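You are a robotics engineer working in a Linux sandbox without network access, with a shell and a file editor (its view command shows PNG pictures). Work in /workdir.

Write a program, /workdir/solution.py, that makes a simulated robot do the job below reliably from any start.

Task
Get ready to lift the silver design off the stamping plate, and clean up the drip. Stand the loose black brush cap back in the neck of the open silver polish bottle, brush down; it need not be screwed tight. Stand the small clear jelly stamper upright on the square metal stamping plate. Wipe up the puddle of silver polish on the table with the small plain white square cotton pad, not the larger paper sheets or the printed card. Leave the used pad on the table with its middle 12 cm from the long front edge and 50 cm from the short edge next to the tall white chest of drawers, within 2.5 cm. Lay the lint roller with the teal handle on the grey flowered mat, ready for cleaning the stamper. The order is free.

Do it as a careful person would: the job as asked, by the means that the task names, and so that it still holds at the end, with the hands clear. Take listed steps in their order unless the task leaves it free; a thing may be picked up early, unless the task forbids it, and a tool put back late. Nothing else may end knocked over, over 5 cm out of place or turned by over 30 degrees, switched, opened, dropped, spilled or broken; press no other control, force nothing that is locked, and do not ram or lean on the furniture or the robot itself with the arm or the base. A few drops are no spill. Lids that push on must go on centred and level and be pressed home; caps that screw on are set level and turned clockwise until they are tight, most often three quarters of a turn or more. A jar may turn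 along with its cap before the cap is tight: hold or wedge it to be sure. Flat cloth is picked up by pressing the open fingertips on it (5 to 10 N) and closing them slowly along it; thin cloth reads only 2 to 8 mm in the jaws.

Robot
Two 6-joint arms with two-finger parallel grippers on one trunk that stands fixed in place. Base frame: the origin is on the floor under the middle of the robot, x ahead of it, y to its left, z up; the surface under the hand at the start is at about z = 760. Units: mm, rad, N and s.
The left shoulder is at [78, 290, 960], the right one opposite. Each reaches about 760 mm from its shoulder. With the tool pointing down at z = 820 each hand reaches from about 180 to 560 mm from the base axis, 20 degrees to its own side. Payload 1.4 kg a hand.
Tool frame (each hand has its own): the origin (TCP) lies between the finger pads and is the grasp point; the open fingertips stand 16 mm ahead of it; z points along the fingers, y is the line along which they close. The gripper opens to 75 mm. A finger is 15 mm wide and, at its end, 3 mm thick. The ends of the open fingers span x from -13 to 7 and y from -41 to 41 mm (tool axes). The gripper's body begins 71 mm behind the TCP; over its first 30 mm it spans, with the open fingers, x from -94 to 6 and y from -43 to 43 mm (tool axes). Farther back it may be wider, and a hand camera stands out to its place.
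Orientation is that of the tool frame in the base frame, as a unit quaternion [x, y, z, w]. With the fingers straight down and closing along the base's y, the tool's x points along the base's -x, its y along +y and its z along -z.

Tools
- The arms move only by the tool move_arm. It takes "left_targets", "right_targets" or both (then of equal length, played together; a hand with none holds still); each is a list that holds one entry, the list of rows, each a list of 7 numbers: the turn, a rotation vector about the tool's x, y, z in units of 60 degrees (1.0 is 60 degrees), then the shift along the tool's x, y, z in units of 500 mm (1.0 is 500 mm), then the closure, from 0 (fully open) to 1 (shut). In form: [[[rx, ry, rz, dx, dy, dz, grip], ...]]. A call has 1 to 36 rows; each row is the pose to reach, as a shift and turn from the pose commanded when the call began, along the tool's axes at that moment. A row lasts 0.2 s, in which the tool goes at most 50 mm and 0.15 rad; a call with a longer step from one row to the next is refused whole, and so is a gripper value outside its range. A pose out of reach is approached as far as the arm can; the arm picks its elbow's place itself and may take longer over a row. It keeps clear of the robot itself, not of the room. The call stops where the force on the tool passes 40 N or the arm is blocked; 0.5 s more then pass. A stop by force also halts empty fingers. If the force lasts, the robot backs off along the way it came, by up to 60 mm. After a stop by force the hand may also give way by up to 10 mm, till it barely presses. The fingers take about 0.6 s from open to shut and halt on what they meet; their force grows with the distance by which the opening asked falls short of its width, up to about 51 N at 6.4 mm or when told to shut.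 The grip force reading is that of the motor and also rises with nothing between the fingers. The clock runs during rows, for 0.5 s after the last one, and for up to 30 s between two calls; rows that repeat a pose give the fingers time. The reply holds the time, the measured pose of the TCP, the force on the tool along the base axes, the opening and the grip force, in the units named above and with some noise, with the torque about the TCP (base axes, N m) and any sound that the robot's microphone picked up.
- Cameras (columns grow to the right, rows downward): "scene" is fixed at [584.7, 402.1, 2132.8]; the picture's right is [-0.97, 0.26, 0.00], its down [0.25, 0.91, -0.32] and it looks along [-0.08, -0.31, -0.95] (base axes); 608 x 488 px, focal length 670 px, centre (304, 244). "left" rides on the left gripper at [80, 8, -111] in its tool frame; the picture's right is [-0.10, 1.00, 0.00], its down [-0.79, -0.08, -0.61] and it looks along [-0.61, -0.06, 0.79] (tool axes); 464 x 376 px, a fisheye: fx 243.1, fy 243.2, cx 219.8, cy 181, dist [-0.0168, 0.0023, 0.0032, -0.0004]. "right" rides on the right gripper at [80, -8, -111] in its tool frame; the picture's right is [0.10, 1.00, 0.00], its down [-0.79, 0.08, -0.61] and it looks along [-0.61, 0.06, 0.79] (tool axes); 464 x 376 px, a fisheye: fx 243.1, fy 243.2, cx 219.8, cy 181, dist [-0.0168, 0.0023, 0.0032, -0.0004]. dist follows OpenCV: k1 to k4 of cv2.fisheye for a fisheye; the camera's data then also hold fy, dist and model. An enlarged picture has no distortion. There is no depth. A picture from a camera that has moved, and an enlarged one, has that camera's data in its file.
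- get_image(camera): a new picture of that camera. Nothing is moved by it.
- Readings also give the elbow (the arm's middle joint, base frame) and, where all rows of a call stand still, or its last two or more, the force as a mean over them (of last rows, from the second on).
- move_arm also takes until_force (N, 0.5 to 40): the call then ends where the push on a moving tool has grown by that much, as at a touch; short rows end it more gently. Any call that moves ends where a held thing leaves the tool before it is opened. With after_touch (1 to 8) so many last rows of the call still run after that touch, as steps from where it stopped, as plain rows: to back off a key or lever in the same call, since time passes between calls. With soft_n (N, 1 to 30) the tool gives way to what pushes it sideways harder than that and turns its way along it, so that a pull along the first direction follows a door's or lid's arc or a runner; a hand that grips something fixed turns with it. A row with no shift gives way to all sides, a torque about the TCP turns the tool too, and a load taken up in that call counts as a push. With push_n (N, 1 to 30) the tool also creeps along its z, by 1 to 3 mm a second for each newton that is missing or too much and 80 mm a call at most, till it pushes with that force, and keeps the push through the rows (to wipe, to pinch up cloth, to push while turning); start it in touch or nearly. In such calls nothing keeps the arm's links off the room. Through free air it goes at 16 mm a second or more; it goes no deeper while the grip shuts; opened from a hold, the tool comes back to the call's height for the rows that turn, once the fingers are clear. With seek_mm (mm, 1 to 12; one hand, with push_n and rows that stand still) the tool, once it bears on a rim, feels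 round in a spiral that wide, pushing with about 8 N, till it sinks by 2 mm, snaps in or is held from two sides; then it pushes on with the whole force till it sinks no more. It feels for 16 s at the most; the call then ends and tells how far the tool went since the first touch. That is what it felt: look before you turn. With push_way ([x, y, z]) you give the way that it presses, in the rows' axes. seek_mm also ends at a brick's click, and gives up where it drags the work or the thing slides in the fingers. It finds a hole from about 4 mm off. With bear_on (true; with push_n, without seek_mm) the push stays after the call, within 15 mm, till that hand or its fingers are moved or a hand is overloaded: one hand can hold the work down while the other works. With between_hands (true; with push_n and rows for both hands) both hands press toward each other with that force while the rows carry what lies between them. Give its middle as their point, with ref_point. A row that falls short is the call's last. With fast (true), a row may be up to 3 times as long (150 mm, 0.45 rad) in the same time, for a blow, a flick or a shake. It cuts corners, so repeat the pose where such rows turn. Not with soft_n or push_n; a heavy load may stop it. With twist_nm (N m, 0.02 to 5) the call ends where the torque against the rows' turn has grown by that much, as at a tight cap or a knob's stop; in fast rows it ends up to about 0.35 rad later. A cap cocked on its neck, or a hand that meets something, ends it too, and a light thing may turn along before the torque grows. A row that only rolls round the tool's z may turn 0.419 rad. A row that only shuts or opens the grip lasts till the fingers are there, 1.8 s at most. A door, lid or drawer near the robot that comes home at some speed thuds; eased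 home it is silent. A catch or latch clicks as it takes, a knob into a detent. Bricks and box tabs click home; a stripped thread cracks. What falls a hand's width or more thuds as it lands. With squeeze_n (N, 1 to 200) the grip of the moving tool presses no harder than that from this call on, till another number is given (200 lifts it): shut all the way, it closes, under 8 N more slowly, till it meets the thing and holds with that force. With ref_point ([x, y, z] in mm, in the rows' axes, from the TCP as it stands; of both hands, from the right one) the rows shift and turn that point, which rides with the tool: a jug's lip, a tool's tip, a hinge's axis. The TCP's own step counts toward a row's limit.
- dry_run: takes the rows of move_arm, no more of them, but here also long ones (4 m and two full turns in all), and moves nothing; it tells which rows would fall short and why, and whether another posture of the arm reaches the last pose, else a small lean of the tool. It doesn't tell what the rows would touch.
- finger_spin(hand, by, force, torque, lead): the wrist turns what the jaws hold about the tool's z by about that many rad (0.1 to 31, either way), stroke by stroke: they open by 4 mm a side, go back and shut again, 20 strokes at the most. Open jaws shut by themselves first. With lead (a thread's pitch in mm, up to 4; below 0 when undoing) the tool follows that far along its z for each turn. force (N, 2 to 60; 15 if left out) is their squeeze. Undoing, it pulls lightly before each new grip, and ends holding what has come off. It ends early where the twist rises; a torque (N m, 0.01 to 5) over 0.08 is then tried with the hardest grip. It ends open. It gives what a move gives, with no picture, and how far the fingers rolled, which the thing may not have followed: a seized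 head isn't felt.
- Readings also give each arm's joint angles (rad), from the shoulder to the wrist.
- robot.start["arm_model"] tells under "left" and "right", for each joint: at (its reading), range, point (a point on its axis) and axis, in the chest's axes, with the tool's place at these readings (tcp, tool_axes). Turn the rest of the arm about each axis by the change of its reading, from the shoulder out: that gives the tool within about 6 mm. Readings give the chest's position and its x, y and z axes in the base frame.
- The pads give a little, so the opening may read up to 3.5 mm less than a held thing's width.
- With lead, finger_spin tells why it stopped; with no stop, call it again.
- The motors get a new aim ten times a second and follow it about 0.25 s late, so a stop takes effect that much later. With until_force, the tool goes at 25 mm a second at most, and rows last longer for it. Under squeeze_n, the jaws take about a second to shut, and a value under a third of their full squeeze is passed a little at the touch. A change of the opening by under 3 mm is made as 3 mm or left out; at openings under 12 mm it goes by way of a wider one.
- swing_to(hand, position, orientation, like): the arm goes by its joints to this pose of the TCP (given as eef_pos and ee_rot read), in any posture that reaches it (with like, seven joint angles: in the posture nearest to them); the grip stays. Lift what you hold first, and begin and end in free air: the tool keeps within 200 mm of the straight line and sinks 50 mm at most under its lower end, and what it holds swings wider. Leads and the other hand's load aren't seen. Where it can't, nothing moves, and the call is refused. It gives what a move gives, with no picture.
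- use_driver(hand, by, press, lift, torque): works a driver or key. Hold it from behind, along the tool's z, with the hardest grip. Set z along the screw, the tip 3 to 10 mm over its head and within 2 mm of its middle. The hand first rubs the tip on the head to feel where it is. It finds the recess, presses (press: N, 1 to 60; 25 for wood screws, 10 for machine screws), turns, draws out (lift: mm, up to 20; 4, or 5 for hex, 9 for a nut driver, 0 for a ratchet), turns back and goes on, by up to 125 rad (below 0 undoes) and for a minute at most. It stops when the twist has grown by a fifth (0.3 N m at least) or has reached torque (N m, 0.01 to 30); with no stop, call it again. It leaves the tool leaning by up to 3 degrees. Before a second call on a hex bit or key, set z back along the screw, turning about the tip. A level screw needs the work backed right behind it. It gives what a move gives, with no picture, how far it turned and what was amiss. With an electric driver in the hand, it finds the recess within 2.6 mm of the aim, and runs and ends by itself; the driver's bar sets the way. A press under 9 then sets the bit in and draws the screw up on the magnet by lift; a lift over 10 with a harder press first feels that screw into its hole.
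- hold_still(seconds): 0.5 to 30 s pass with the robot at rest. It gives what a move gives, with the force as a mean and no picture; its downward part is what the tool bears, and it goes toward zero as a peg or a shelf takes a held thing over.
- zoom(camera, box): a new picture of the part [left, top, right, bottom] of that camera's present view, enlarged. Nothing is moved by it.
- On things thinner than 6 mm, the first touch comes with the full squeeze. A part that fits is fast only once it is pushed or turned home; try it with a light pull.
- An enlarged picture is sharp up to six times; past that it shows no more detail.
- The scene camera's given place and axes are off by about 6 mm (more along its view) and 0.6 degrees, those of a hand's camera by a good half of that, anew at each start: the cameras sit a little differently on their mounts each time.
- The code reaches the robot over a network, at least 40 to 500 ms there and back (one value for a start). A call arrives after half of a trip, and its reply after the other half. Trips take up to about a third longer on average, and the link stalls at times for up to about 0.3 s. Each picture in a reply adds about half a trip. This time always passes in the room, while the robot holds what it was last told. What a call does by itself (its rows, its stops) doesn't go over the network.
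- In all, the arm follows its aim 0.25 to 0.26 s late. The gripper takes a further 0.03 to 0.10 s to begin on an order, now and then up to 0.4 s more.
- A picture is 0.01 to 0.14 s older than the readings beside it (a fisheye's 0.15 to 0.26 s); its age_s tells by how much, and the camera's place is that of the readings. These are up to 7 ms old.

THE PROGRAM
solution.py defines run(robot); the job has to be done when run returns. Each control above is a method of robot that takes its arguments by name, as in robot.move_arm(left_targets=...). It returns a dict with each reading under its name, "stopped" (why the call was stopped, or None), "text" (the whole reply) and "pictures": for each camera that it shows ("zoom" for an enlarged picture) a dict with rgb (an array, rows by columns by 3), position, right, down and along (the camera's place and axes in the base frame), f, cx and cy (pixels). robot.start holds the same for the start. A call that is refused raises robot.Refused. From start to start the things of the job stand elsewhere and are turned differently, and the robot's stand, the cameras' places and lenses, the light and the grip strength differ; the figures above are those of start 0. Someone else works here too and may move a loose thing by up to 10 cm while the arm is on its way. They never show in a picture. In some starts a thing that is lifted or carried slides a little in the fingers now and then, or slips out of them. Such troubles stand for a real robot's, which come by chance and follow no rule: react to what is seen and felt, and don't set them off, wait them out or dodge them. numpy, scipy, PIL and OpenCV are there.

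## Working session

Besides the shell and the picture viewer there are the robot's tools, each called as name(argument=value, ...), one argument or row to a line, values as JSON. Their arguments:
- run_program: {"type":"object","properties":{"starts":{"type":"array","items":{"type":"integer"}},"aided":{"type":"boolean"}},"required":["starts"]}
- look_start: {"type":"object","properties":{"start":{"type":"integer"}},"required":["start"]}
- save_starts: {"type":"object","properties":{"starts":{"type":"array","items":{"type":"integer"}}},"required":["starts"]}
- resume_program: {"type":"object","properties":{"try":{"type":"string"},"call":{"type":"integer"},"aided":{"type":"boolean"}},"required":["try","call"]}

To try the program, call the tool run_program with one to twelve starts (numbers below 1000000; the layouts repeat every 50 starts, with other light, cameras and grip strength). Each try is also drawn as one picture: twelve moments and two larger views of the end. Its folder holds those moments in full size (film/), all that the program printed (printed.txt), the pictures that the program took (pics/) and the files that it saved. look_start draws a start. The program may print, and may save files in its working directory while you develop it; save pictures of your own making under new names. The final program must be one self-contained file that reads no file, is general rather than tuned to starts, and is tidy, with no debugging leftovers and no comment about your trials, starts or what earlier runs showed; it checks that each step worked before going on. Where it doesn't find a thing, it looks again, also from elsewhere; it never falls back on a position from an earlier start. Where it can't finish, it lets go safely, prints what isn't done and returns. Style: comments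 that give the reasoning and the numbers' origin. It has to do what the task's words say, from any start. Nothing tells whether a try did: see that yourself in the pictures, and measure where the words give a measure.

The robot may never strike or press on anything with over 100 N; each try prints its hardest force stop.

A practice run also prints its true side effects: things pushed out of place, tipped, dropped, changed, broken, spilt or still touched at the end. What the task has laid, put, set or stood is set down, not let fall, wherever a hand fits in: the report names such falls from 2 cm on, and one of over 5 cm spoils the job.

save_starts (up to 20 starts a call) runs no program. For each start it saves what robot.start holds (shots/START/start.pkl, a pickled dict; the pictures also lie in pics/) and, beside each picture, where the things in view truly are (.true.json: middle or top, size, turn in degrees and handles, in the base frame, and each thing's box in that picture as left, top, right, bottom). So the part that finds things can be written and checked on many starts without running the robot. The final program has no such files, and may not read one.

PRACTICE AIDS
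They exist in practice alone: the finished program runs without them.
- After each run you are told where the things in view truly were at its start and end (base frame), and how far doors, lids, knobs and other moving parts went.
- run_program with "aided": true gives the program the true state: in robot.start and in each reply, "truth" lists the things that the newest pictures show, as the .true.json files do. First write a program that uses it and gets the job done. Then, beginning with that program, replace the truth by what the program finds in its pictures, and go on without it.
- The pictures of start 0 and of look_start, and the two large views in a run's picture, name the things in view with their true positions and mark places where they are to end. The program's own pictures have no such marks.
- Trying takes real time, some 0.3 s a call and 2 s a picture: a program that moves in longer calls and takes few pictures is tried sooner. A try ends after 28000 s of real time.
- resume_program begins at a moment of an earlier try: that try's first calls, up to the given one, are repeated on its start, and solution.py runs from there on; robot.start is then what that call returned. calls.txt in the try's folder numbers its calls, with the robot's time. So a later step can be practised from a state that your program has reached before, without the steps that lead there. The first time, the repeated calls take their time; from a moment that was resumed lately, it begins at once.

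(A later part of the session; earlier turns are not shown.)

View /workdir/runs/073_start234/film.png

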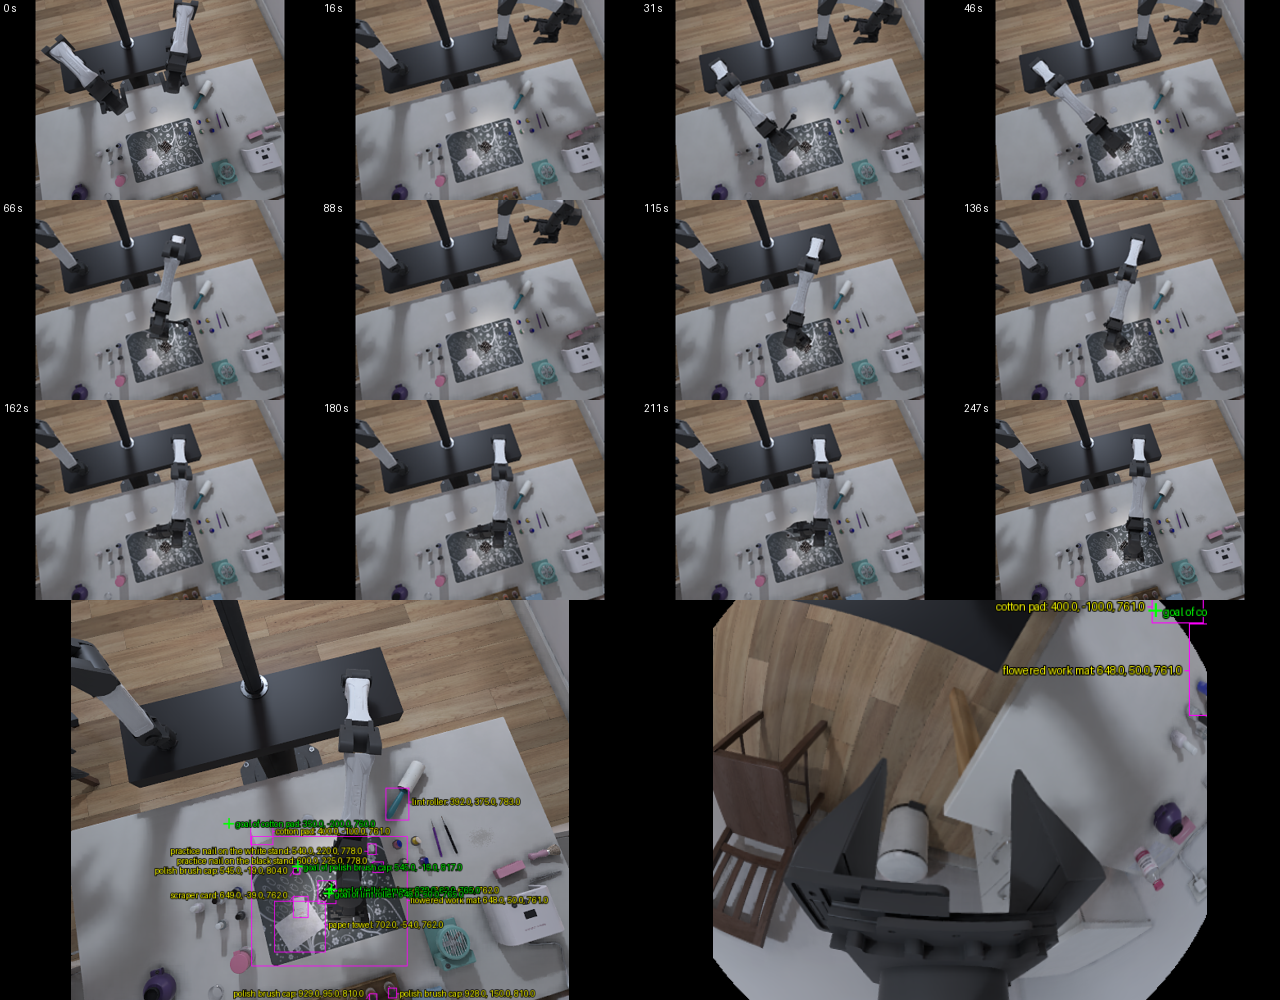

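```bash
cd /workdir && sed -n 60,323p src/a_core.py; cat src/b_outline.py
```

```text
def at_height(p, z):
    return np.array([p[0], p[1], z], float)


def combinations(*values):
    return [a.ravel() for a in np.meshgrid(*values, indexing="ij")]


def leaning(azimuth, lean):
    """Tool axes with the fingers leaning from straight down toward an azimuth, closing level."""
    return turn(2, azimuth) @ turn(1, np.pi - lean)


def grid(centre, half, step, yaw=0.0):
    """Points of a level rectangle; rows run along its own x, columns along its y."""
    x, y = (np.arange(-h, h + step / 2, step) for h in half)
    R = turn(2, yaw)
    return centre + x[:, None, None] * R[:, 0] + y[None, :, None] * R[:, 1]


def corners(centre, half, yaw=0.0):
    signs = np.array([[1, 1], [1, -1], [-1, -1], [-1, 1]])
    return centre + (signs * half) @ turn(2, yaw)[:, :2].T


def grey(rgb):
    return cv2.cvtColor(rgb, cv2.COLOR_RGB2GRAY).astype(np.float32)


def peak(values):
    """Place of the largest value along the last axis, refined by a parabola, and that value."""
    k = np.clip(values.argmax(-1), 1, values.shape[-1] - 2)[..., None]
    a, b, c = (np.take_along_axis(values, k + i, -1)[..., 0] for i in (-1, 0, 1))
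    return k[..., 0] + np.clip((c - a) / np.maximum(2 * (2 * b - a - c), 1e-9), -1, 1), b


# ---------------------------------------------------------------- cameras

class View:
    """A picture and the camera that took it."""

    def __init__(self, picture):
        self.rgb = picture["rgb"]
        self.C = np.array(picture["position"], float)
        u, _, vt = np.linalg.svd(np.stack([picture[k] for k in ("right", "down", "along")], 1))
        self.R = u @ vt
        self.f = np.array([picture["f"], picture.get("fy", picture["f"])])
        self.centre = np.array([picture["cx"], picture["cy"]]) - 0.5  # arrays index pixel middles
        self.dist = picture["dist"] if picture.get("model") == "fisheye" else None
        self.size = np.array(self.rgb.shape[1::-1])

    def placed(self, C, R):
        other = copy.copy(self)
        other.C, other.R = C, R
        return other

    def nudged(self, v):
        return self.placed(self.C + v[3:6], self.R @ spin(v[:3]))

    def _stretch(self, angle):
        return np.polyval([*self.dist[::-1], 1.0], angle * angle)

    def pixels(self, points):
        d = (np.asarray(points, float) - self.C) @ self.R
        if self.dist is None:
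            return d[..., :2] / np.maximum(d[..., 2:], 1e-3) * self.f + self.centre
        r = np.hypot(d[..., :1], d[..., 1:2]) + 1e-9
        angle = np.arctan2(r, d[..., 2:])
        return d[..., :2] / r * angle * self._stretch(angle) * self.f + self.centre

    def rays(self, pixels):
        n = (np.asarray(pixels, float) - self.centre) / self.f
        if self.dist is None:
            return unit(np.concatenate([n, np.ones_like(n[..., :1])], -1)) @ self.R.T
        angle = r = np.linalg.norm(n, axis=-1, keepdims=True) + 1e-9
        for _ in range(3):
            angle = r / self._stretch(angle)
        return np.concatenate([n / r * np.sin(angle), np.cos(angle)], -1) @ self.R.T

    def hit(self, pixels, z):
        d = self.rays(pixels)
        return self.C + d * (z - self.C[2]) / np.minimum(d[..., 2:], -1e-3)

    def inset(self, points):
        """How many pixels inside the picture's frame the points fall."""
        uv = self.pixels(points)
        return np.minimum(uv, self.size - 1 - uv).min(-1)

    def sample(self, points, image=None):
        uv = self.pixels(points).astype(np.float32)
        return cv2.remap(self.rgb if image is None else image, uv, None, cv2.INTER_LINEAR,
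                         borderMode=cv2.BORDER_REPLICATE)


def mosaic(views, points):
    """Colours of a 2-D array of points, blended from overlapping views; black where unseen."""
    total = np.zeros(points.shape, np.float32)
    weight = np.zeros(points.shape[:2] + (1,), np.float32)
    for view in views:
        w = np.clip(view.inset(points), 0, 30)[..., None]
        if w.any():
            total += view.sample(points) * w
            weight += w
    return total / np.maximum(weight, 1e-6)


class SceneCamera:
    """The fixed camera. Its given place is only approximate, until the mat has refined it."""

    def __init__(self, robot, facing):
        view, R = View(robot.start["pictures"]["scene"]), turn(2, facing)
        self.robot, self.view = robot, view.placed(R @ view.C, R @ view.R)

    def picture(self):
        picture = self.robot.get_image(camera="scene")["pictures"]["scene"]
        return View(picture).placed(self.view.C, self.view.R)

    def cover(self, outline, step):
        """Enlarged pictures that together show a convex outline at about step mm a pixel."""
        view = self.view
        uv = view.pixels(outline)
        depth = (outline.mean(0) - view.C) @ view.R[:, 2]
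        size = view.size * np.clip(step * view.f[0] / depth, 1 / 6, 1)
        low = np.clip(uv.min(0), 0, view.size - size)
        high = np.clip(uv.max(0) - size, low, view.size - size)
        counts = np.ceil((high - low) / (0.95 * size)).astype(int) + 1
        views = []
        for u, v in zip(*combinations(*(np.linspace(*a) for a in zip(low, high, counts)))):
            box = np.float32([u, v] + size * np.array([[0, 0], [1, 0], [1, 1], [0, 1]]))
            if cv2.intersectConvexConvex(box, np.float32(uv))[0] > 1:
                reply = self.robot.zoom(camera="scene", box=box[[0, 2]].ravel().tolist())
                views.append(View(reply["pictures"]["zoom"]).placed(view.C, view.R))
        return views


def find_mat(view, near, widest):
    """Middle and turn of the rectangle of the mat's size that is darker inside than outside on all four sides."""
    step, best = 4.0, (0.0,)
    nx, ny = np.round(MAT_HALF / step).astype(int)
    for yaw in np.radians(np.arange(-widest, widest + 1, 1.5)):
        points = grid(near, (400, 520), step, yaw)
        shade = np.log(grey(view.sample(points)) + 5)
        score = 0.0
        for axis, half, length in ((0, nx, ny), (1, ny, nx)):
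            rise = np.roll(shade, -2, axis) - np.roll(shade, 2, axis)
            for side in (1, -1):
                edge = ndimage.uniform_filter1d(np.clip(side * rise, -0.4, 0.4), 2 * length, 1 - axis)
                score = score + np.roll(edge, -side * half, axis) / 4
        k = np.unravel_index(score.argmax(), score.shape)
        best = max(best, (score[k], points[k], yaw), key=lambda b: b[0])
    if best[0] < 0.12:
        raise Trouble("the mat is not in sight")
    return best[1:]


class Mat:
    """The flowered mat: a sharp top view of it is the map by which the hands find their place."""

    STEP = 0.4

    def __init__(self, scene, near):
        self.scene, self.centre, self._rays = scene, near, {}
        self.refresh(trust=1.0)

    def outline(self, margin=0.0):
        return corners(self.centre, MAT_HALF + margin, self.yaw)

    def local(self, points):
        return ((points - self.centre) @ turn(2, self.yaw))[..., :2]

    def refresh(self, trust=1e4):
        """Finds the mat and maps it. Only the first time may that move the scene camera's place."""
        self.centre, self.yaw = find_mat(self.scene.picture(), self.centre, 30)
        self._fit_edges(self.scene.cover(self.outline(30), self.STEP), trust)
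        self.points = grid(self.centre, MAT_HALF + 25, self.STEP, self.yaw)
        self.rgb = mosaic(self.views, self.points)
        self.grey = grey(self.rgb)
        seen = ndimage.minimum_filter(self.grey, 9) > 0
        self._soft = cv2.GaussianBlur(self.grey, (0, 0), 1.2) * seen

    def _fit_edges(self, views, trust):
        """Four straight edges of known length fix the camera's height and lean over the table."""
        given, centre, yaw = self.scene.view, self.centre, self.yaw
        v = np.zeros(9)

        def errors(v, edges):
            camera, R = given.nudged(v), turn(2, yaw + v[8])
            off = [((camera.hit(uv, MAT_Z) - centre - [v[6], v[7], 0]) @ R)[:, axis] - place
                   for axis, place, uv in edges]
            return np.concatenate(off + [trust * v[:3] / 0.06, trust * v[3:6] / 50])

        for reach in (12, 3, 1.5):
            edges, camera = [], given.nudged(v)
            self.views = [view.placed(camera.C, camera.R) for view in views]
            for axis, side in ((0, 1), (0, -1), (1, 1), (1, -1)):
                along = np.arange(20 - MAT_HALF[1 - axis], MAT_HALF[1 - axis] - 20, 3.0)
                out = side * turn(2, self.yaw)[:, axis]
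                line = self.centre + MAT_HALF[axis] * out + along[:, None] * turn(2, self.yaw)[:, 1 - axis]
                shade = grey(mosaic(self.views, line[:, None] + np.arange(-reach, reach, 0.2)[:, None] * out))
                k, rise = peak(ndimage.gaussian_filter1d(shade, 2, axis=1, order=1))
                good = (rise > 2) & (shade.min(1) > 0)
                found = line + (0.2 * k - reach)[:, None] * out
                edges.append((axis, side * MAT_HALF[axis], camera.pixels(found[good])))
            fit = least_squares(errors, v, args=(edges,), loss="cauchy", f_scale=reach / 10,
                                x_scale=[0.001] * 3 + [1] * 5 + [0.001])
            v = fit.x
            self.centre, self.yaw = centre + [v[6], v[7], 0], yaw + v[8]
        if (np.abs(fit.fun) < 0.3).sum() < 150:
            raise Trouble("the mat's edges are not clear")
        self.scene.view = camera = given.nudged(v)
        self.views = [view.placed(camera.C, camera.R) for view in views]

    def _expected(self, view):
        """The map as a camera would see it, and where it is known."""
        key = (*view.f, *view.centre)
        if key not in self._rays:
            u, v = ((np.arange(2 * n) + 0.5) / 2 - 0.5 for n in view.size)
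            self._rays[key] = (view.rays(np.stack(np.meshgrid(u, v), -1)) @ view.R).astype(np.float32)
        d = self._rays[key] @ (view.R.T @ turn(2, self.yaw)).astype(np.float32)
        start = self.local(view.C) - self.local(self.points[0, 0])
        place = (start + d[..., :2] * ((MAT_Z - view.C[2]) / np.minimum(d[..., 2:], -1e-3))) / self.STEP
        image = cv2.remap(self._soft, place[..., ::-1].astype(np.float32), None, cv2.INTER_LINEAR)
        image, known = (cv2.resize(a, tuple(view.size), interpolation=cv2.INTER_AREA)
                        for a in (image, np.float32(image > 0)))
        return image, known > 0.99

    def _matches(self, view, shade, reach, half):
        """Map points and the pixels at which the patches round them are really seen."""
        expected, known = self._expected(view)
        known = ndimage.minimum_filter(known, 2 * half + 1, mode="constant")
        padded = cv2.copyMakeBorder(shade, *[reach] * 4, cv2.BORDER_REPLICATE)
        pairs = []
        for y, x in np.argwhere(known[::half, ::half]) * half:
            patch = expected[y - half:y + half + 1, x - half:x + half + 1]
            if patch.std() < 8:
                continue
            window = padded[y - half:y + half + 1 + 2 * reach, x - half:x + half + 1 + 2 * reach]
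            fit = cv2.matchTemplate(window, patch, cv2.TM_CCOEFF_NORMED)
            _, best, _, (i, j) = cv2.minMaxLoc(fit)
            if best > 0.65 and 0 < min(i, j) and max(i, j) < 2 * reach:
                pairs.append((x, y, x + peak(fit[j])[0] - reach, y + peak(fit[:, i])[0] - reach))
        pairs = np.array(pairs, float).reshape(-1, 4)
        return view.hit(pairs[:, :2], MAT_Z), pairs[:, 2:]

    def locate(self, view, reach):
        """A hand camera's true place, searched within reach pixels; None if the match is poor."""
        shade, v = grey(view.rgb), np.zeros(6)

        def errors(v, points, seen):
            return np.concatenate([(view.nudged(v).pixels(points) - seen).ravel(), v[:3] * 2, v[3:] / 30])

        for reach, half in ((reach, 14), (6, 10), (3, 8), (3, 8), (3, 8)):
            found, before = self._matches(view.nudged(v), shade, reach, half), v
            if len(found[0]) < 12:
                return None
            for scale in (reach / 3, reach / 10):
                fit = least_squares(errors, v, args=found, loss="cauchy", f_scale=scale,
                                    x_scale=[0.005] * 3 + [1] * 3)
                v = fit.x
            if reach == 3 and np.abs(v - before)[3:].max() < 0.3:
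                break
        good = np.linalg.norm(fit.fun[:-6].reshape(-1, 2), axis=1) < 0.6
        return view.nudged(v) if good.sum() >= 45 and good.mean() > 0.6 else None


# ---------------------------------------------------------------- outlines

class Edges:
    """The edges of a view, faint and strong alike, against which outlines are scored."""

    def __init__(self, view, blur):
        self.view = view
        shade = cv2.GaussianBlur(np.log(view.rgb.astype(np.float32) + 12), (0, 0), blur)
        gy, gx = np.gradient(shade * blur, axis=(0, 1))
        field = np.dstack([(gx * gx - gy * gy).mean(2), (2 * gx * gy).mean(2)])  # doubled angles
        energy = cv2.GaussianBlur((gx * gx + gy * gy).mean(2), (0, 0), 2 * blur)
        self.seen = seen = ndimage.minimum_filter(view.rgb.max(2), int(6 * blur)) > 0
        grain = 4 * np.percentile(energy[seen], 15) if seen.any() else 1.0
        self.field = field * (seen / (2 * energy + grain + 1e-4))[..., None].astype(np.float32)

    def along(self, line):
        """For lines (..., points, 3): about 1 where a piece follows an edge, -1 across one."""
        uv = self.view.pixels(line).astype(np.float32)
        t = unit(uv[..., 1:, :] - uv[..., :-1, :] + np.float32(1e-6))
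        middle = (uv[..., 1:, :] + uv[..., :-1, :]) / 2
        field = lookup(self.field, middle)
        return (t[..., 1] ** 2 - t[..., 0] ** 2) * field[..., 0] - 2 * t[..., 0] * t[..., 1] * field[..., 1]

    def score(self, lines):
        return np.concatenate([self.along(line) for line in lines], -1).mean(-1)

    def length(self, lines):
        """How many pixels of the lines follow edges."""
        return sum((self.along(line) * np.linalg.norm(np.diff(self.view.pixels(line), axis=-2), axis=-1)).sum(-1)
                   for line in lines)


def lookup(image, uv):
    """Values of an image at any number of places; zero outside of it."""
    flat = uv.reshape(-1, 2).astype(np.float32)
    padded = np.pad(flat, ((0, 512 - len(flat) % 512), (0, 0))).reshape(-1, 512, 2)
    values = cv2.remap(image, padded, None, cv2.INTER_LINEAR)
    return values.reshape(-1, *image.shape[2:])[:len(flat)].reshape(uv.shape[:-1] + image.shape[2:])


def search(score, start, reach, step, halvings=0):
    """The parameters within reach of start that score best, on a grid and then on finer ones."""
    best, reach, step = (np.array(a, float) for a in (start, reach, step))
    counts = np.round(reach / step).astype(int)
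    for _ in range(halvings + 1):
        tried = best + np.stack(combinations(*(np.arange(-n, n + 1) for n in counts)), -1) * step
        scores = np.concatenate([score(part) for part in np.array_split(tried, len(tried) // 3000 + 1)])
        best, step, counts = tried[scores.argmax()], step / 2, np.minimum(counts, 2)
    return best, scores.max()


def arc(centre, axis, radius, eye, first=-np.pi, last=np.pi, count=33):
    """Part of a circle round an axis; the angles count from the side that faces the eye."""
    side = unit(np.cross(axis, eye - centre) + 1e-9)
    near = np.cross(side, axis)
    angles = np.linspace(first, last, count)[:, None]
    return centre[..., None, :] + radius * (np.cos(angles) * near[..., None, :] + np.sin(angles) * side[..., None, :])


def flanks(a, b, radius, eye, count=9):
    """The two side outlines of a cylinder from a to b; radius may be a column, one for each point."""
    axis = unit(b - a)
    away = np.cross(axis, eye - a) + 1e-9
    distance = np.linalg.norm(away, axis=-1, keepdims=True)
    side, toward = away / distance, np.minimum(np.mean(radius) / distance, 1)
    line = a[..., None, :] + np.linspace(0, 1, count)[:, None] * (b - a)[..., None, :]
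    return [line + radius * (toward * np.cross(side, axis) + s * np.sqrt(1 - toward ** 2) * side)[..., None, :]
            for s in (1, -1)]


def polyline(vertices, count):
    """Lines through vertices (..., n, 3), each side cut into count pieces."""
    return np.concatenate([np.linspace(vertices[..., i, :], vertices[..., i + 1, :], count, endpoint=False, axis=-2)
                           for i in range(vertices.shape[-2] - 1)] + [vertices[..., -1:, :]], -2)


def disc(radius):
    return cv2.getStructuringElement(cv2.MORPH_ELLIPSE, (2 * int(radius) + 1,) * 2)


def broad(mask, radius):
    """The parts of a mask in which a disc of so many pixels fits."""
    return cv2.morphologyEx(np.uint8(mask), cv2.MORPH_OPEN, disc(radius)) > 0


class Plan(Edges):
    """Views from one place as one picture of a level rectangle, as if taken straight from above."""

    def __init__(self, views, centre, half, step, margin=0.0):
        self.points, self.step, self.z = grid(centre, np.add(half, margin), step), step, centre[2]
        eye = views[0].C
        cy, cx, f = (eye - self.points[0, 0]) / step + [0.5, 0.5, 0]
        super().__init__(View(dict(rgb=mosaic(views, self.points).astype(np.uint8), position=eye, right=[0, 1, 0],
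                                   down=[1, 0, 0], along=-UP, f=f, cx=cx, cy=cy)), 1.2)
        shade, skip = np.log(grey(self.view.rgb) + 12), int(4 / step)
        coarse, rim = shade[::skip, ::skip], int(margin / 4) + 1
        ground = ndimage.percentile_filter(coarse[rim:-rim, rim:-rim], 30, 31)  # of the 12 cm around
        self.relief = shade - cv2.resize(np.pad(ground, rim, "edge"), tuple(self.view.size))

    def blurred(self, image, mm):
        return cv2.GaussianBlur(np.float32(image), (0, 0), mm / self.step)

    def distance_to(self, mask):
        """A function that gives the level distance of points from a mask; large outside the plan."""
        nearness = np.maximum(100 - self.step * cv2.distanceTransform(np.uint8(~mask), cv2.DIST_L2, 5), 0)
        return lambda points: 100 - lookup(nearness, (points[..., 1::-1] - self.points[0, 0, 1::-1]) / self.step)

    def overhead(self, image, z):
        """An image of this plan, moved so that what is z high appears straight over its place."""
        zoom = self.zoom(z)
        warp = np.column_stack([zoom * np.eye(2), (1 - zoom) * self.view.centre])
        return cv2.warpAffine(image, warp, tuple(self.view.size), flags=cv2.INTER_LINEAR | cv2.WARP_INVERSE_MAP)

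    def zoom(self, z):
        return (self.view.C[2] - self.z) / (self.view.C[2] - z)

    def scan(self, lines):
        """Scores at every place for an outline that is given round the origin, at about one height."""
        z = np.concatenate(lines)[:, 2].mean()
        ends = [polyline(line[:, 1::-1], 8) * self.zoom(z) / self.step for line in lines]
        t = unit(np.concatenate([np.diff(e, axis=0) for e in ends]) + 1e-9)
        uv = np.round(np.concatenate([(e[1:] + e[:-1]) / 2 for e in ends])).astype(int)
        half, total = np.abs(uv).max(), 0
        for channel, weight in enumerate((t[:, 1] ** 2 - t[:, 0] ** 2, -2 * t[:, 0] * t[:, 1])):
            kernel = np.zeros((2 * half + 1,) * 2, np.float32)
            np.add.at(kernel, (uv[:, 1] + half, uv[:, 0] + half), weight / len(uv))
            total = total + cv2.filter2D(self.field[..., channel], -1, kernel, borderType=cv2.BORDER_CONSTANT)
        return self.overhead(total, z)
```

```bash
cd /workdir && grep -n "mat\.\(points\|rgb\|grey\)\|self\.\(points\|rgb\|grey\)" src/*.py | cut -c1-150 | head -20; cat > mem2.py <<'E'
"traced memory in a replay, by the place in the program"
import sys,threading,time,os,dev,collections,tracemalloc as T
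M=dev.load();M.Job.TRIES=4
peak=collections.defaultdict(lambda:(0,0));stack=[]
def wrap(owner,name):
    f=getattr(owner,name);label=getattr(owner,'__name__','')+'.'+name
    def g(*a,**k):
        c,p=T.get_traced_memory()
        if stack: stack[-1]=max(stack[-1],p)
        T.reset_peak();stack.append(0)
        try: return f(*a,**k)
        finally:
            p=max(stack.pop(),T.get_traced_memory()[1]);peak[label]=max(peak[label],((p-c)/1e6,c/1e6))
            if stack: stack[-1]=max(stack[-1],p)
    setattr(owner,name,g)
for o,ns in ((M,'mosaic find_mat search table_edge stretch crowding cheapest'),(M.Mat,'refresh locate'),(M.Edges,'__init__'),(M.Plan,'__init__ scan'),(M.Shape,'find fit'),(M.Survey,'__init__ _clutter bare_mat puddles around'),(M.Errand,'__init__ pair travel'),(M.RollerErrand,'goals grips'),(M.BottleErrand,'goals'),(M.PadSlide,'__init__'),(M.Job,'look')):
    for n in ns.split(): wrap(o,n)
R=dev.Replay(sys.argv[1]);T.start()
try: M.run(R)
except dev.End as e: print('end',e)
for k,v in sorted(peak.items(),key=lambda kv:-kv[1][0]): print(f'{k} +{v[0]:.0f} on {v[1]:.0f}',end=' | ')
E
python mem2.py 069_start39; echo; python mem2.py 069_start438
```

```text
src/a_core.py:103:        self.rgb = picture["rgb"]
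src/a_core.py:110:        self.size = np.array(self.rgb.shape[1::-1])
src/a_core.py:151:        return cv2.remap(self.rgb if image is None else image, uv, None, cv2.INTER_LINEAR,
src/a_core.py:235:        self.points = grid(self.centre, MAT_HALF + 25, self.STEP, self.yaw)
src/a_core.py:236:        self.rgb = mosaic(self.views, self.points)
src/a_core.py:237:        self.grey = grey(self.rgb)
src/a_core.py:238:        seen = ndimage.minimum_filter(self.grey, 9) > 0
src/a_core.py:239:        self._soft = cv2.GaussianBlur(self.grey, (0, 0), 1.2) * seen
src/a_core.py:280:        start = self.local(view.C) - self.local(self.points[0, 0])
src/b_outline.py:92:        self.points, self.step, self.z = grid(centre, np.add(half, margin), step), step, centre[2]
src/b_outline.py:94:        cy, cx, f = (eye - self.points[0, 0]) / step + [0.5, 0.5, 0]
src/b_outline.py:95:        super().__init__(View(dict(rgb=mosaic(views, self.points).astype(np.uint8), position=eye, right=[0, 1, 0],
src/b_outline.py:108:        return lambda points: 100 - lookup(nearness, (points[..., 1::-1] - self.points[0, 0, 1::-1]) / self.step)
Could not stand the brush cap in the bottle this time: the left hand does not get to where it is sent
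end (329, 'get_image')
Job.look +127 on 131 | Survey.__init__ +127 on 131 | Mat.refresh +108 on 1 | Plan.__init__ +103 on 131 | Survey.puddles +80 on 131 | main.mosaic +79 on 155 | Errand.__init__ +74 on 131 | BottleErrand.goals +74 on 131 | Survey.bare_mat +73 on 132 | Edges.__init__ +71 on 158 | Mat.locate +68 on 51 | Shape.find +60 on 197 | Survey._clutter +57 on 197 | Shape.fit +52 on 128 | Errand.pair +49 on 133 | main.stretch +38 on 144 | Errand.travel +32 on 131 | main.crowding +28 on 133 | main.search +21 on 135 | main.cheapest +16 on 144 | Plan.scan +12 on 206 | main.find_mat +6 on 1 | 
All steps are done.
Errand.__init__ +309 on 135 | Errand.pair +307 on 137 | main.stretch +240 on 204 | main.crowding +146 on 137 | Job.look +127 on 134 | Survey.__init__ +127 on 134 | RollerErrand.goals +122 on 135 | Mat.refresh +111 on 1 | Plan.__init__ +103 on 60 | Survey.puddles +80 on 134 | main.mosaic +79 on 158 | BottleErrand.goals +74 on 134 | Survey.bare_mat +73 on 134 | Edges.__init__ +71 on 161 | main.table_edge +71 on 135 | Mat.locate +68 on 53 | Shape.find +61 on 200 | Survey._clutter +57 on 200 | RollerErrand.grips +53 on 135 | Shape.fit +52 on 131 | Errand.travel +32 on 134 | main.search +21 on 138 | main.cheapest +19 on 204 | Plan.scan +12 on 209 | main.find_mat +6 on 1 | PadSlide.__init__ +2 on 135 | 
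```

```bash
cd /workdir && python - <<'E'
from ed import *
sub('a_core.py','''def leaning(azimuth, lean):''','''def in_parts(function, values, size):
    """A function's results for many values, taken so many at a time to spare the memory."""
    return np.concatenate([function(part) for part in np.array_split(values, len(values) // size + 1)])


def leaning(azimuth, lean):''')
cut('a_core.py','''    total = np.zeros(points.shape, np.float32)''','''class SceneCamera:''','''    def blend(rows):
        total = np.zeros(rows.shape, np.float32)
        weight = np.zeros(rows.shape[:2] + (1,), np.float32)
        for view in views:
            w = np.clip(view.inset(rows), 0, 30)[..., None]
            if w.any():
                total += view.sample(rows) * w
                weight += w
        return total / np.maximum(weight, 1e-6)

    return in_parts(blend, points, 100)


''')
sub('a_core.py','''        self.points = grid(self.centre, MAT_HALF + 25, self.STEP, self.yaw)
        self.rgb = mosaic(self.views, self.points)
        self.grey = grey(self.rgb)
        seen = ndimage.minimum_filter(self.grey, 9) > 0
        self._soft = cv2.GaussianBlur(self.grey, (0, 0), 1.2) * seen
''','''        shade = grey(mosaic(self.views, grid(self.centre, self.HALF, self.STEP, self.yaw)))
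        self._soft = cv2.GaussianBlur(shade, (0, 0), 1.2) * (ndimage.minimum_filter(shade, 9) > 0)
''')
sub('a_core.py','''    STEP = 0.4

    def __init__(self, scene''','''    HALF, STEP = MAT_HALF + 25, 0.4

    def __init__(self, scene''')
sub('a_core.py','''            self._rays[key] = (view.rays(np.stack(np.meshgrid(u, v), -1)) @ view.R).astype(np.float32)
''','''            pixels = np.stack(np.meshgrid(u, v), -1)
            self._rays[key] = in_parts(lambda rows: np.float32(view.rays(rows) @ view.R), pixels, 100)
''')
sub('a_core.py','''        start = self.local(view.C) - self.local(self.points[0, 0])
        place = (start + d[..., :2] * ((MAT_Z - view.C[2]) / np.minimum(d[..., 2:], -1e-3))) / self.STEP
        image = cv2.remap(self._soft, place[..., ::-1].astype(np.float32), None, cv2.INTER_LINEAR)
''','''        start, drop = np.float32(self.local(view.C) + self.HALF), np.float32(MAT_Z - view.C[2])
        place = (start + d[..., :2] * (drop / np.minimum(d[..., 2:], -1e-3))) / self.STEP
        image = cv2.remap(self._soft, place[..., ::-1].copy(), None, cv2.INTER_LINEAR)
''')
sub('b_outline.py','''        shade = cv2.GaussianBlur(np.log(view.rgb.astype(np.float32) + 12), (0, 0), blur)
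        gy, gx = np.gradient(shade * blur, axis=(0, 1))
        field = np.dstack([(gx * gx - gy * gy).mean(2), (2 * gx * gy).mean(2)])  # doubled angles
        energy = cv2.GaussianBlur((gx * gx + gy * gy).mean(2), (0, 0), 2 * blur)
''','''        xx = xy = yy = 0.0
        for channel in cv2.split(view.rgb):
            gy, gx = np.gradient(blur * cv2.GaussianBlur(np.log(np.float32(channel) + 12), (0, 0), blur))
            xx, xy, yy = xx + gx * gx / 3, xy + gx * gy / 3, yy + gy * gy / 3
        energy = cv2.GaussianBlur(xx + yy, (0, 0), 2 * blur)
''')
sub('b_outline.py','''        self.field = field * (seen / (2 * energy + grain + 1e-4))[..., None].astype(np.float32)
''','''        self.field = np.dstack([xx - yy, 2 * xy])  # doubled angles
        self.field *= (seen / (2 * energy + grain + 1e-4))[..., None]
''')
sub('b_outline.py','''np.concatenate([score(part) for part in np.array_split(tried, len(tried) // 3000 + 1)])''','''in_parts(score, tried, 3000)''')
sub('b_outline.py','''        self.points, self.step, self.z = grid(centre, np.add(half, margin), step), step, centre[2]
''','''        self.points, self.step, self.z = np.float32(grid(centre, np.add(half, margin), step)), step, centre[2]
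''')
sub('b_outline.py','''    def blurred(self, image, mm):''','''    def map(self, function):
        return in_parts(function, self.points, 100)

    def blurred(self, image, mm):''')
cut('d_plan.py','''    points = p[:, None] + balls[:, :3] @ R.transpose(0, 2, 1)''','''def raised(''','''    def least(k):
        points = p[k, None] + balls[:, :3] @ R[k].transpose(0, 2, 1)
        radii = np.broadcast_to(balls[:, 3], points.shape[:2])
        gaps = np.full(radii.shape, 40.0)
        for distance, top in obstacles:
            low = points[..., 2] - radii < top + 40
            gap = np.hypot(np.maximum(distance(points[low]), 0), np.maximum(points[low][:, 2] - top, 0)) - radii[low]
            gaps[low] = np.minimum(gaps[low], gap)
        return gaps.min(1)

    return in_parts(least, np.arange(len(p)), 1000)


''')
sub('e_things.py','''(np.linalg.norm(plan.points[..., :2] - expected[:2], axis=-1) < 15)''','''(plan.map(lambda p: np.linalg.norm(p[..., :2] - expected[:2], axis=-1)) < 15)''')
sub('e_things.py','''            xy = plan.points[labels == label][:, :2]''','''            xy = np.float64(plan.points[labels == label][:, :2])''')
cut('g_errand.py','''        places = compose(pick_out(goals, j), pick_out(grips, i))''','''        return total, pick_out(grips''','''        starts = arm.solve(*compose(start, grips))[0]

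        def places(k):
            return compose(pick_out(goals, j[k]), pick_out(grips, i[k]))

        def strain(k):
            p, R = places(k)
            return stretch(arm, p, R, self.PLUMB) + 0.06 * ((arm.solve(p, R)[0] - starts[i[k]]) ** 2).sum(-1)

        total, k = cheapest(cost[i] + extra[j] + in_parts(strain, np.arange(len(i)), 20000),
                            lambda k: crowding(arm, *places(k), self.PARTING, self.obstacles, self.PLUMB))
''')
cut('g_errand.py','''        points = origin[:, None] + self.BALLS[:, :1] * heading(yaw)[:, None]''','''class CapErrand''','''        bare = self.survey.bare_mat(ROLLER)

        def cost(k):
            points = origin[k, None] + self.BALLS[:, :1] * heading(yaw[k])[:, None]
            room = bare(points) - self.BALLS[:, 3]
            fits = (room[:, self.BALLS[:, 0] > 0].min(1) > 7) & self.survey.on_mat(points, -15).all(1)
            return np.where(fits, 4 * np.exp(-np.maximum(room.min(1), -3) / 10), np.inf)

        costs = in_parts(cost, np.arange(len(yaw)), 10000)
        ok = np.isfinite(costs)
        ok[ok] = clearance(self.BALLS, origin[ok], turn(2, yaw[ok]), self.obstacles) > 8
        return origin[ok], turn(2, yaw[ok]), costs[ok]


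''')
sub('f_survey.py','''        sharp &= ndimage.minimum_filter(plan.seen, 15) & ~self.on_mat(plan.points, -9)
''','''        off_mat = ~self.on_mat(plan.points, -9)
        sharp &= ndimage.minimum_filter(plan.seen, 15) & off_mat
''')
sub('f_survey.py','''                sharp &= distance(plan.points) > 20''','''                sharp &= plan.map(distance) > 20''')
sub('f_survey.py','''            mask &= ~self.on_mat(plan.points, -9)
            found.append((plan.distance_to(broad(mask, width / 2)), TABLE_Z + height))''','''            found.append((plan.distance_to(broad(mask & off_mat, width / 2)), TABLE_Z + height))''')
sub('f_survey.py','''self.on_mat(plan.points, 0) & plan.seen''','''plan.map(lambda p: self.on_mat(p, 0)) & plan.seen''')
sub('f_survey.py','''            taken |= distance(plan.points) < 1''','''            taken |= plan.map(distance) < 1''')
sub('f_survey.py','''            bare &= distance(plan.points) > 5''','''            bare &= plan.map(distance) > 5''')
sub('f_survey.py','''        bare &= distance(plan.view.C + (plan.points - plan.view.C) / plan.zoom(top)) > 20''','''        bare &= plan.map(lambda p: distance(plan.view.C + (p - plan.view.C) / plan.zoom(top))) > 20''')
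sub('f_survey.py','''                found.append(plan.points[around][patch])''','''                found.append(np.float64(plan.points[around][patch]))''')
sub('f_survey.py','''    places, slopes = combinations(reach, np.linspace(-0.1, 0.1, 41))
    votes = np.abs(k - places[:, None] - slopes[:, None] * offsets) < 2
''','''    votes = np.vstack([np.abs(k - reach[:, None] - slope * offsets) < 2 for slope in np.linspace(-0.1, 0.1, 41)])
''')
sub('h_job.py','''        stands = self.survey.stands if self.survey else []
        self.survey = thrice(''','''        stands, self.survey = self.survey.stands if self.survey else [], None  # two at once take much memory
        self.survey = thrice(''')
E
python lint.py | tail -3; grep -n "np.log(plan.view.rgb\|np.log(view.sample" src/*.py | cut -c1-140; python mem2.py 069_start438; echo; python mem.py 069_start438 1
```

```text
local grips arm 1556
local grips arm 1626
2221 lines []
src/f_survey.py:81:        shade = np.log(plan.view.rgb + 12.0)
src/f_survey.py:115:        shade = np.log(plan.view.rgb + 12.0)
src/f_survey.py:146:    shade = np.log(view.sample(points) + 12.0)
All steps are done.
Job.look +94 on 21 | Survey.__init__ +94 on 21 | Plan.__init__ +58 on 21 | Mat.refresh +55 on 1 | Survey.puddles +49 on 76 | Survey._clutter +47 on 68 | Edges.__init__ +43 on 36 | Mat.locate +43 on 14 | Shape.find +41 on 67 | Errand.__init__ +40 on 76 | main.crowding +38 on 78 | Shape.fit +33 on 72 | RollerErrand.goals +30 on 76 | Errand.pair +29 on 78 | RollerErrand.grips +27 on 76 | BottleErrand.goals +26 on 75 | Survey.bare_mat +26 on 75 | main.mosaic +24 on 86 | Errand.travel +23 on 75 | main.search +21 on 79 | main.cheapest +19 on 87 | main.table_edge +16 on 76 | Plan.scan +12 on 130 | main.stretch +11 on 81 | main.find_mat +6 on 1 |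 PadSlide.__init__ +2 on 76 | 
base 101.84765625
All steps are done.
calls 653 cpu 210 rss percentiles [198. 238. 256. 283. 290. 290.]
290 Edges.__init__ < CapErrand.look_at_lean < CapErrand.deliver < Errand.run
```

```bash
cd /workdir && cat > same.py <<'E'
"largest difference between the rows that the sources give in a replay and those recorded"
import sys,dev,numpy as np,time
M=dev.load();M.Job.TRIES=4
class R(dev.Replay):
    d=[]
    def __getattr__(s,name):
        f=dev.Replay.__getattr__(s,name)
        def call(**kw):
            r=f(**kw);old=s.C[s.n][1]
            for k in kw:
                if k.endswith('targets'):
                    s.d.append((np.abs(np.array(kw[k][0][-1])-old[k][0][-1])[3:6].max()*500 if k in old else 999,s.n))
            return r
        return call
r=R(sys.argv[1])
try: M.run(r)
except dev.End as e: print('end',e)
d=np.array(r.d);print(r.n,'mm: median',np.median(d[:,0]).round(3),'over 0.5:',[(round(a,1),int(n)) for a,n in d if a>.5][:12],'cpu',round(time.process_time()))
E
(python same.py 069_start438 & python same.py 066_start338; wait)
```

```text
All steps are done.
653 mm: median 0.0 over 0.5: [(np.float64(0.6), 537), (np.float64(1.0), 622)] cpu 195
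All steps are done.
651 mm: median 0.0 over 0.5: [(np.float64(1.5), 544)] cpu 196
```

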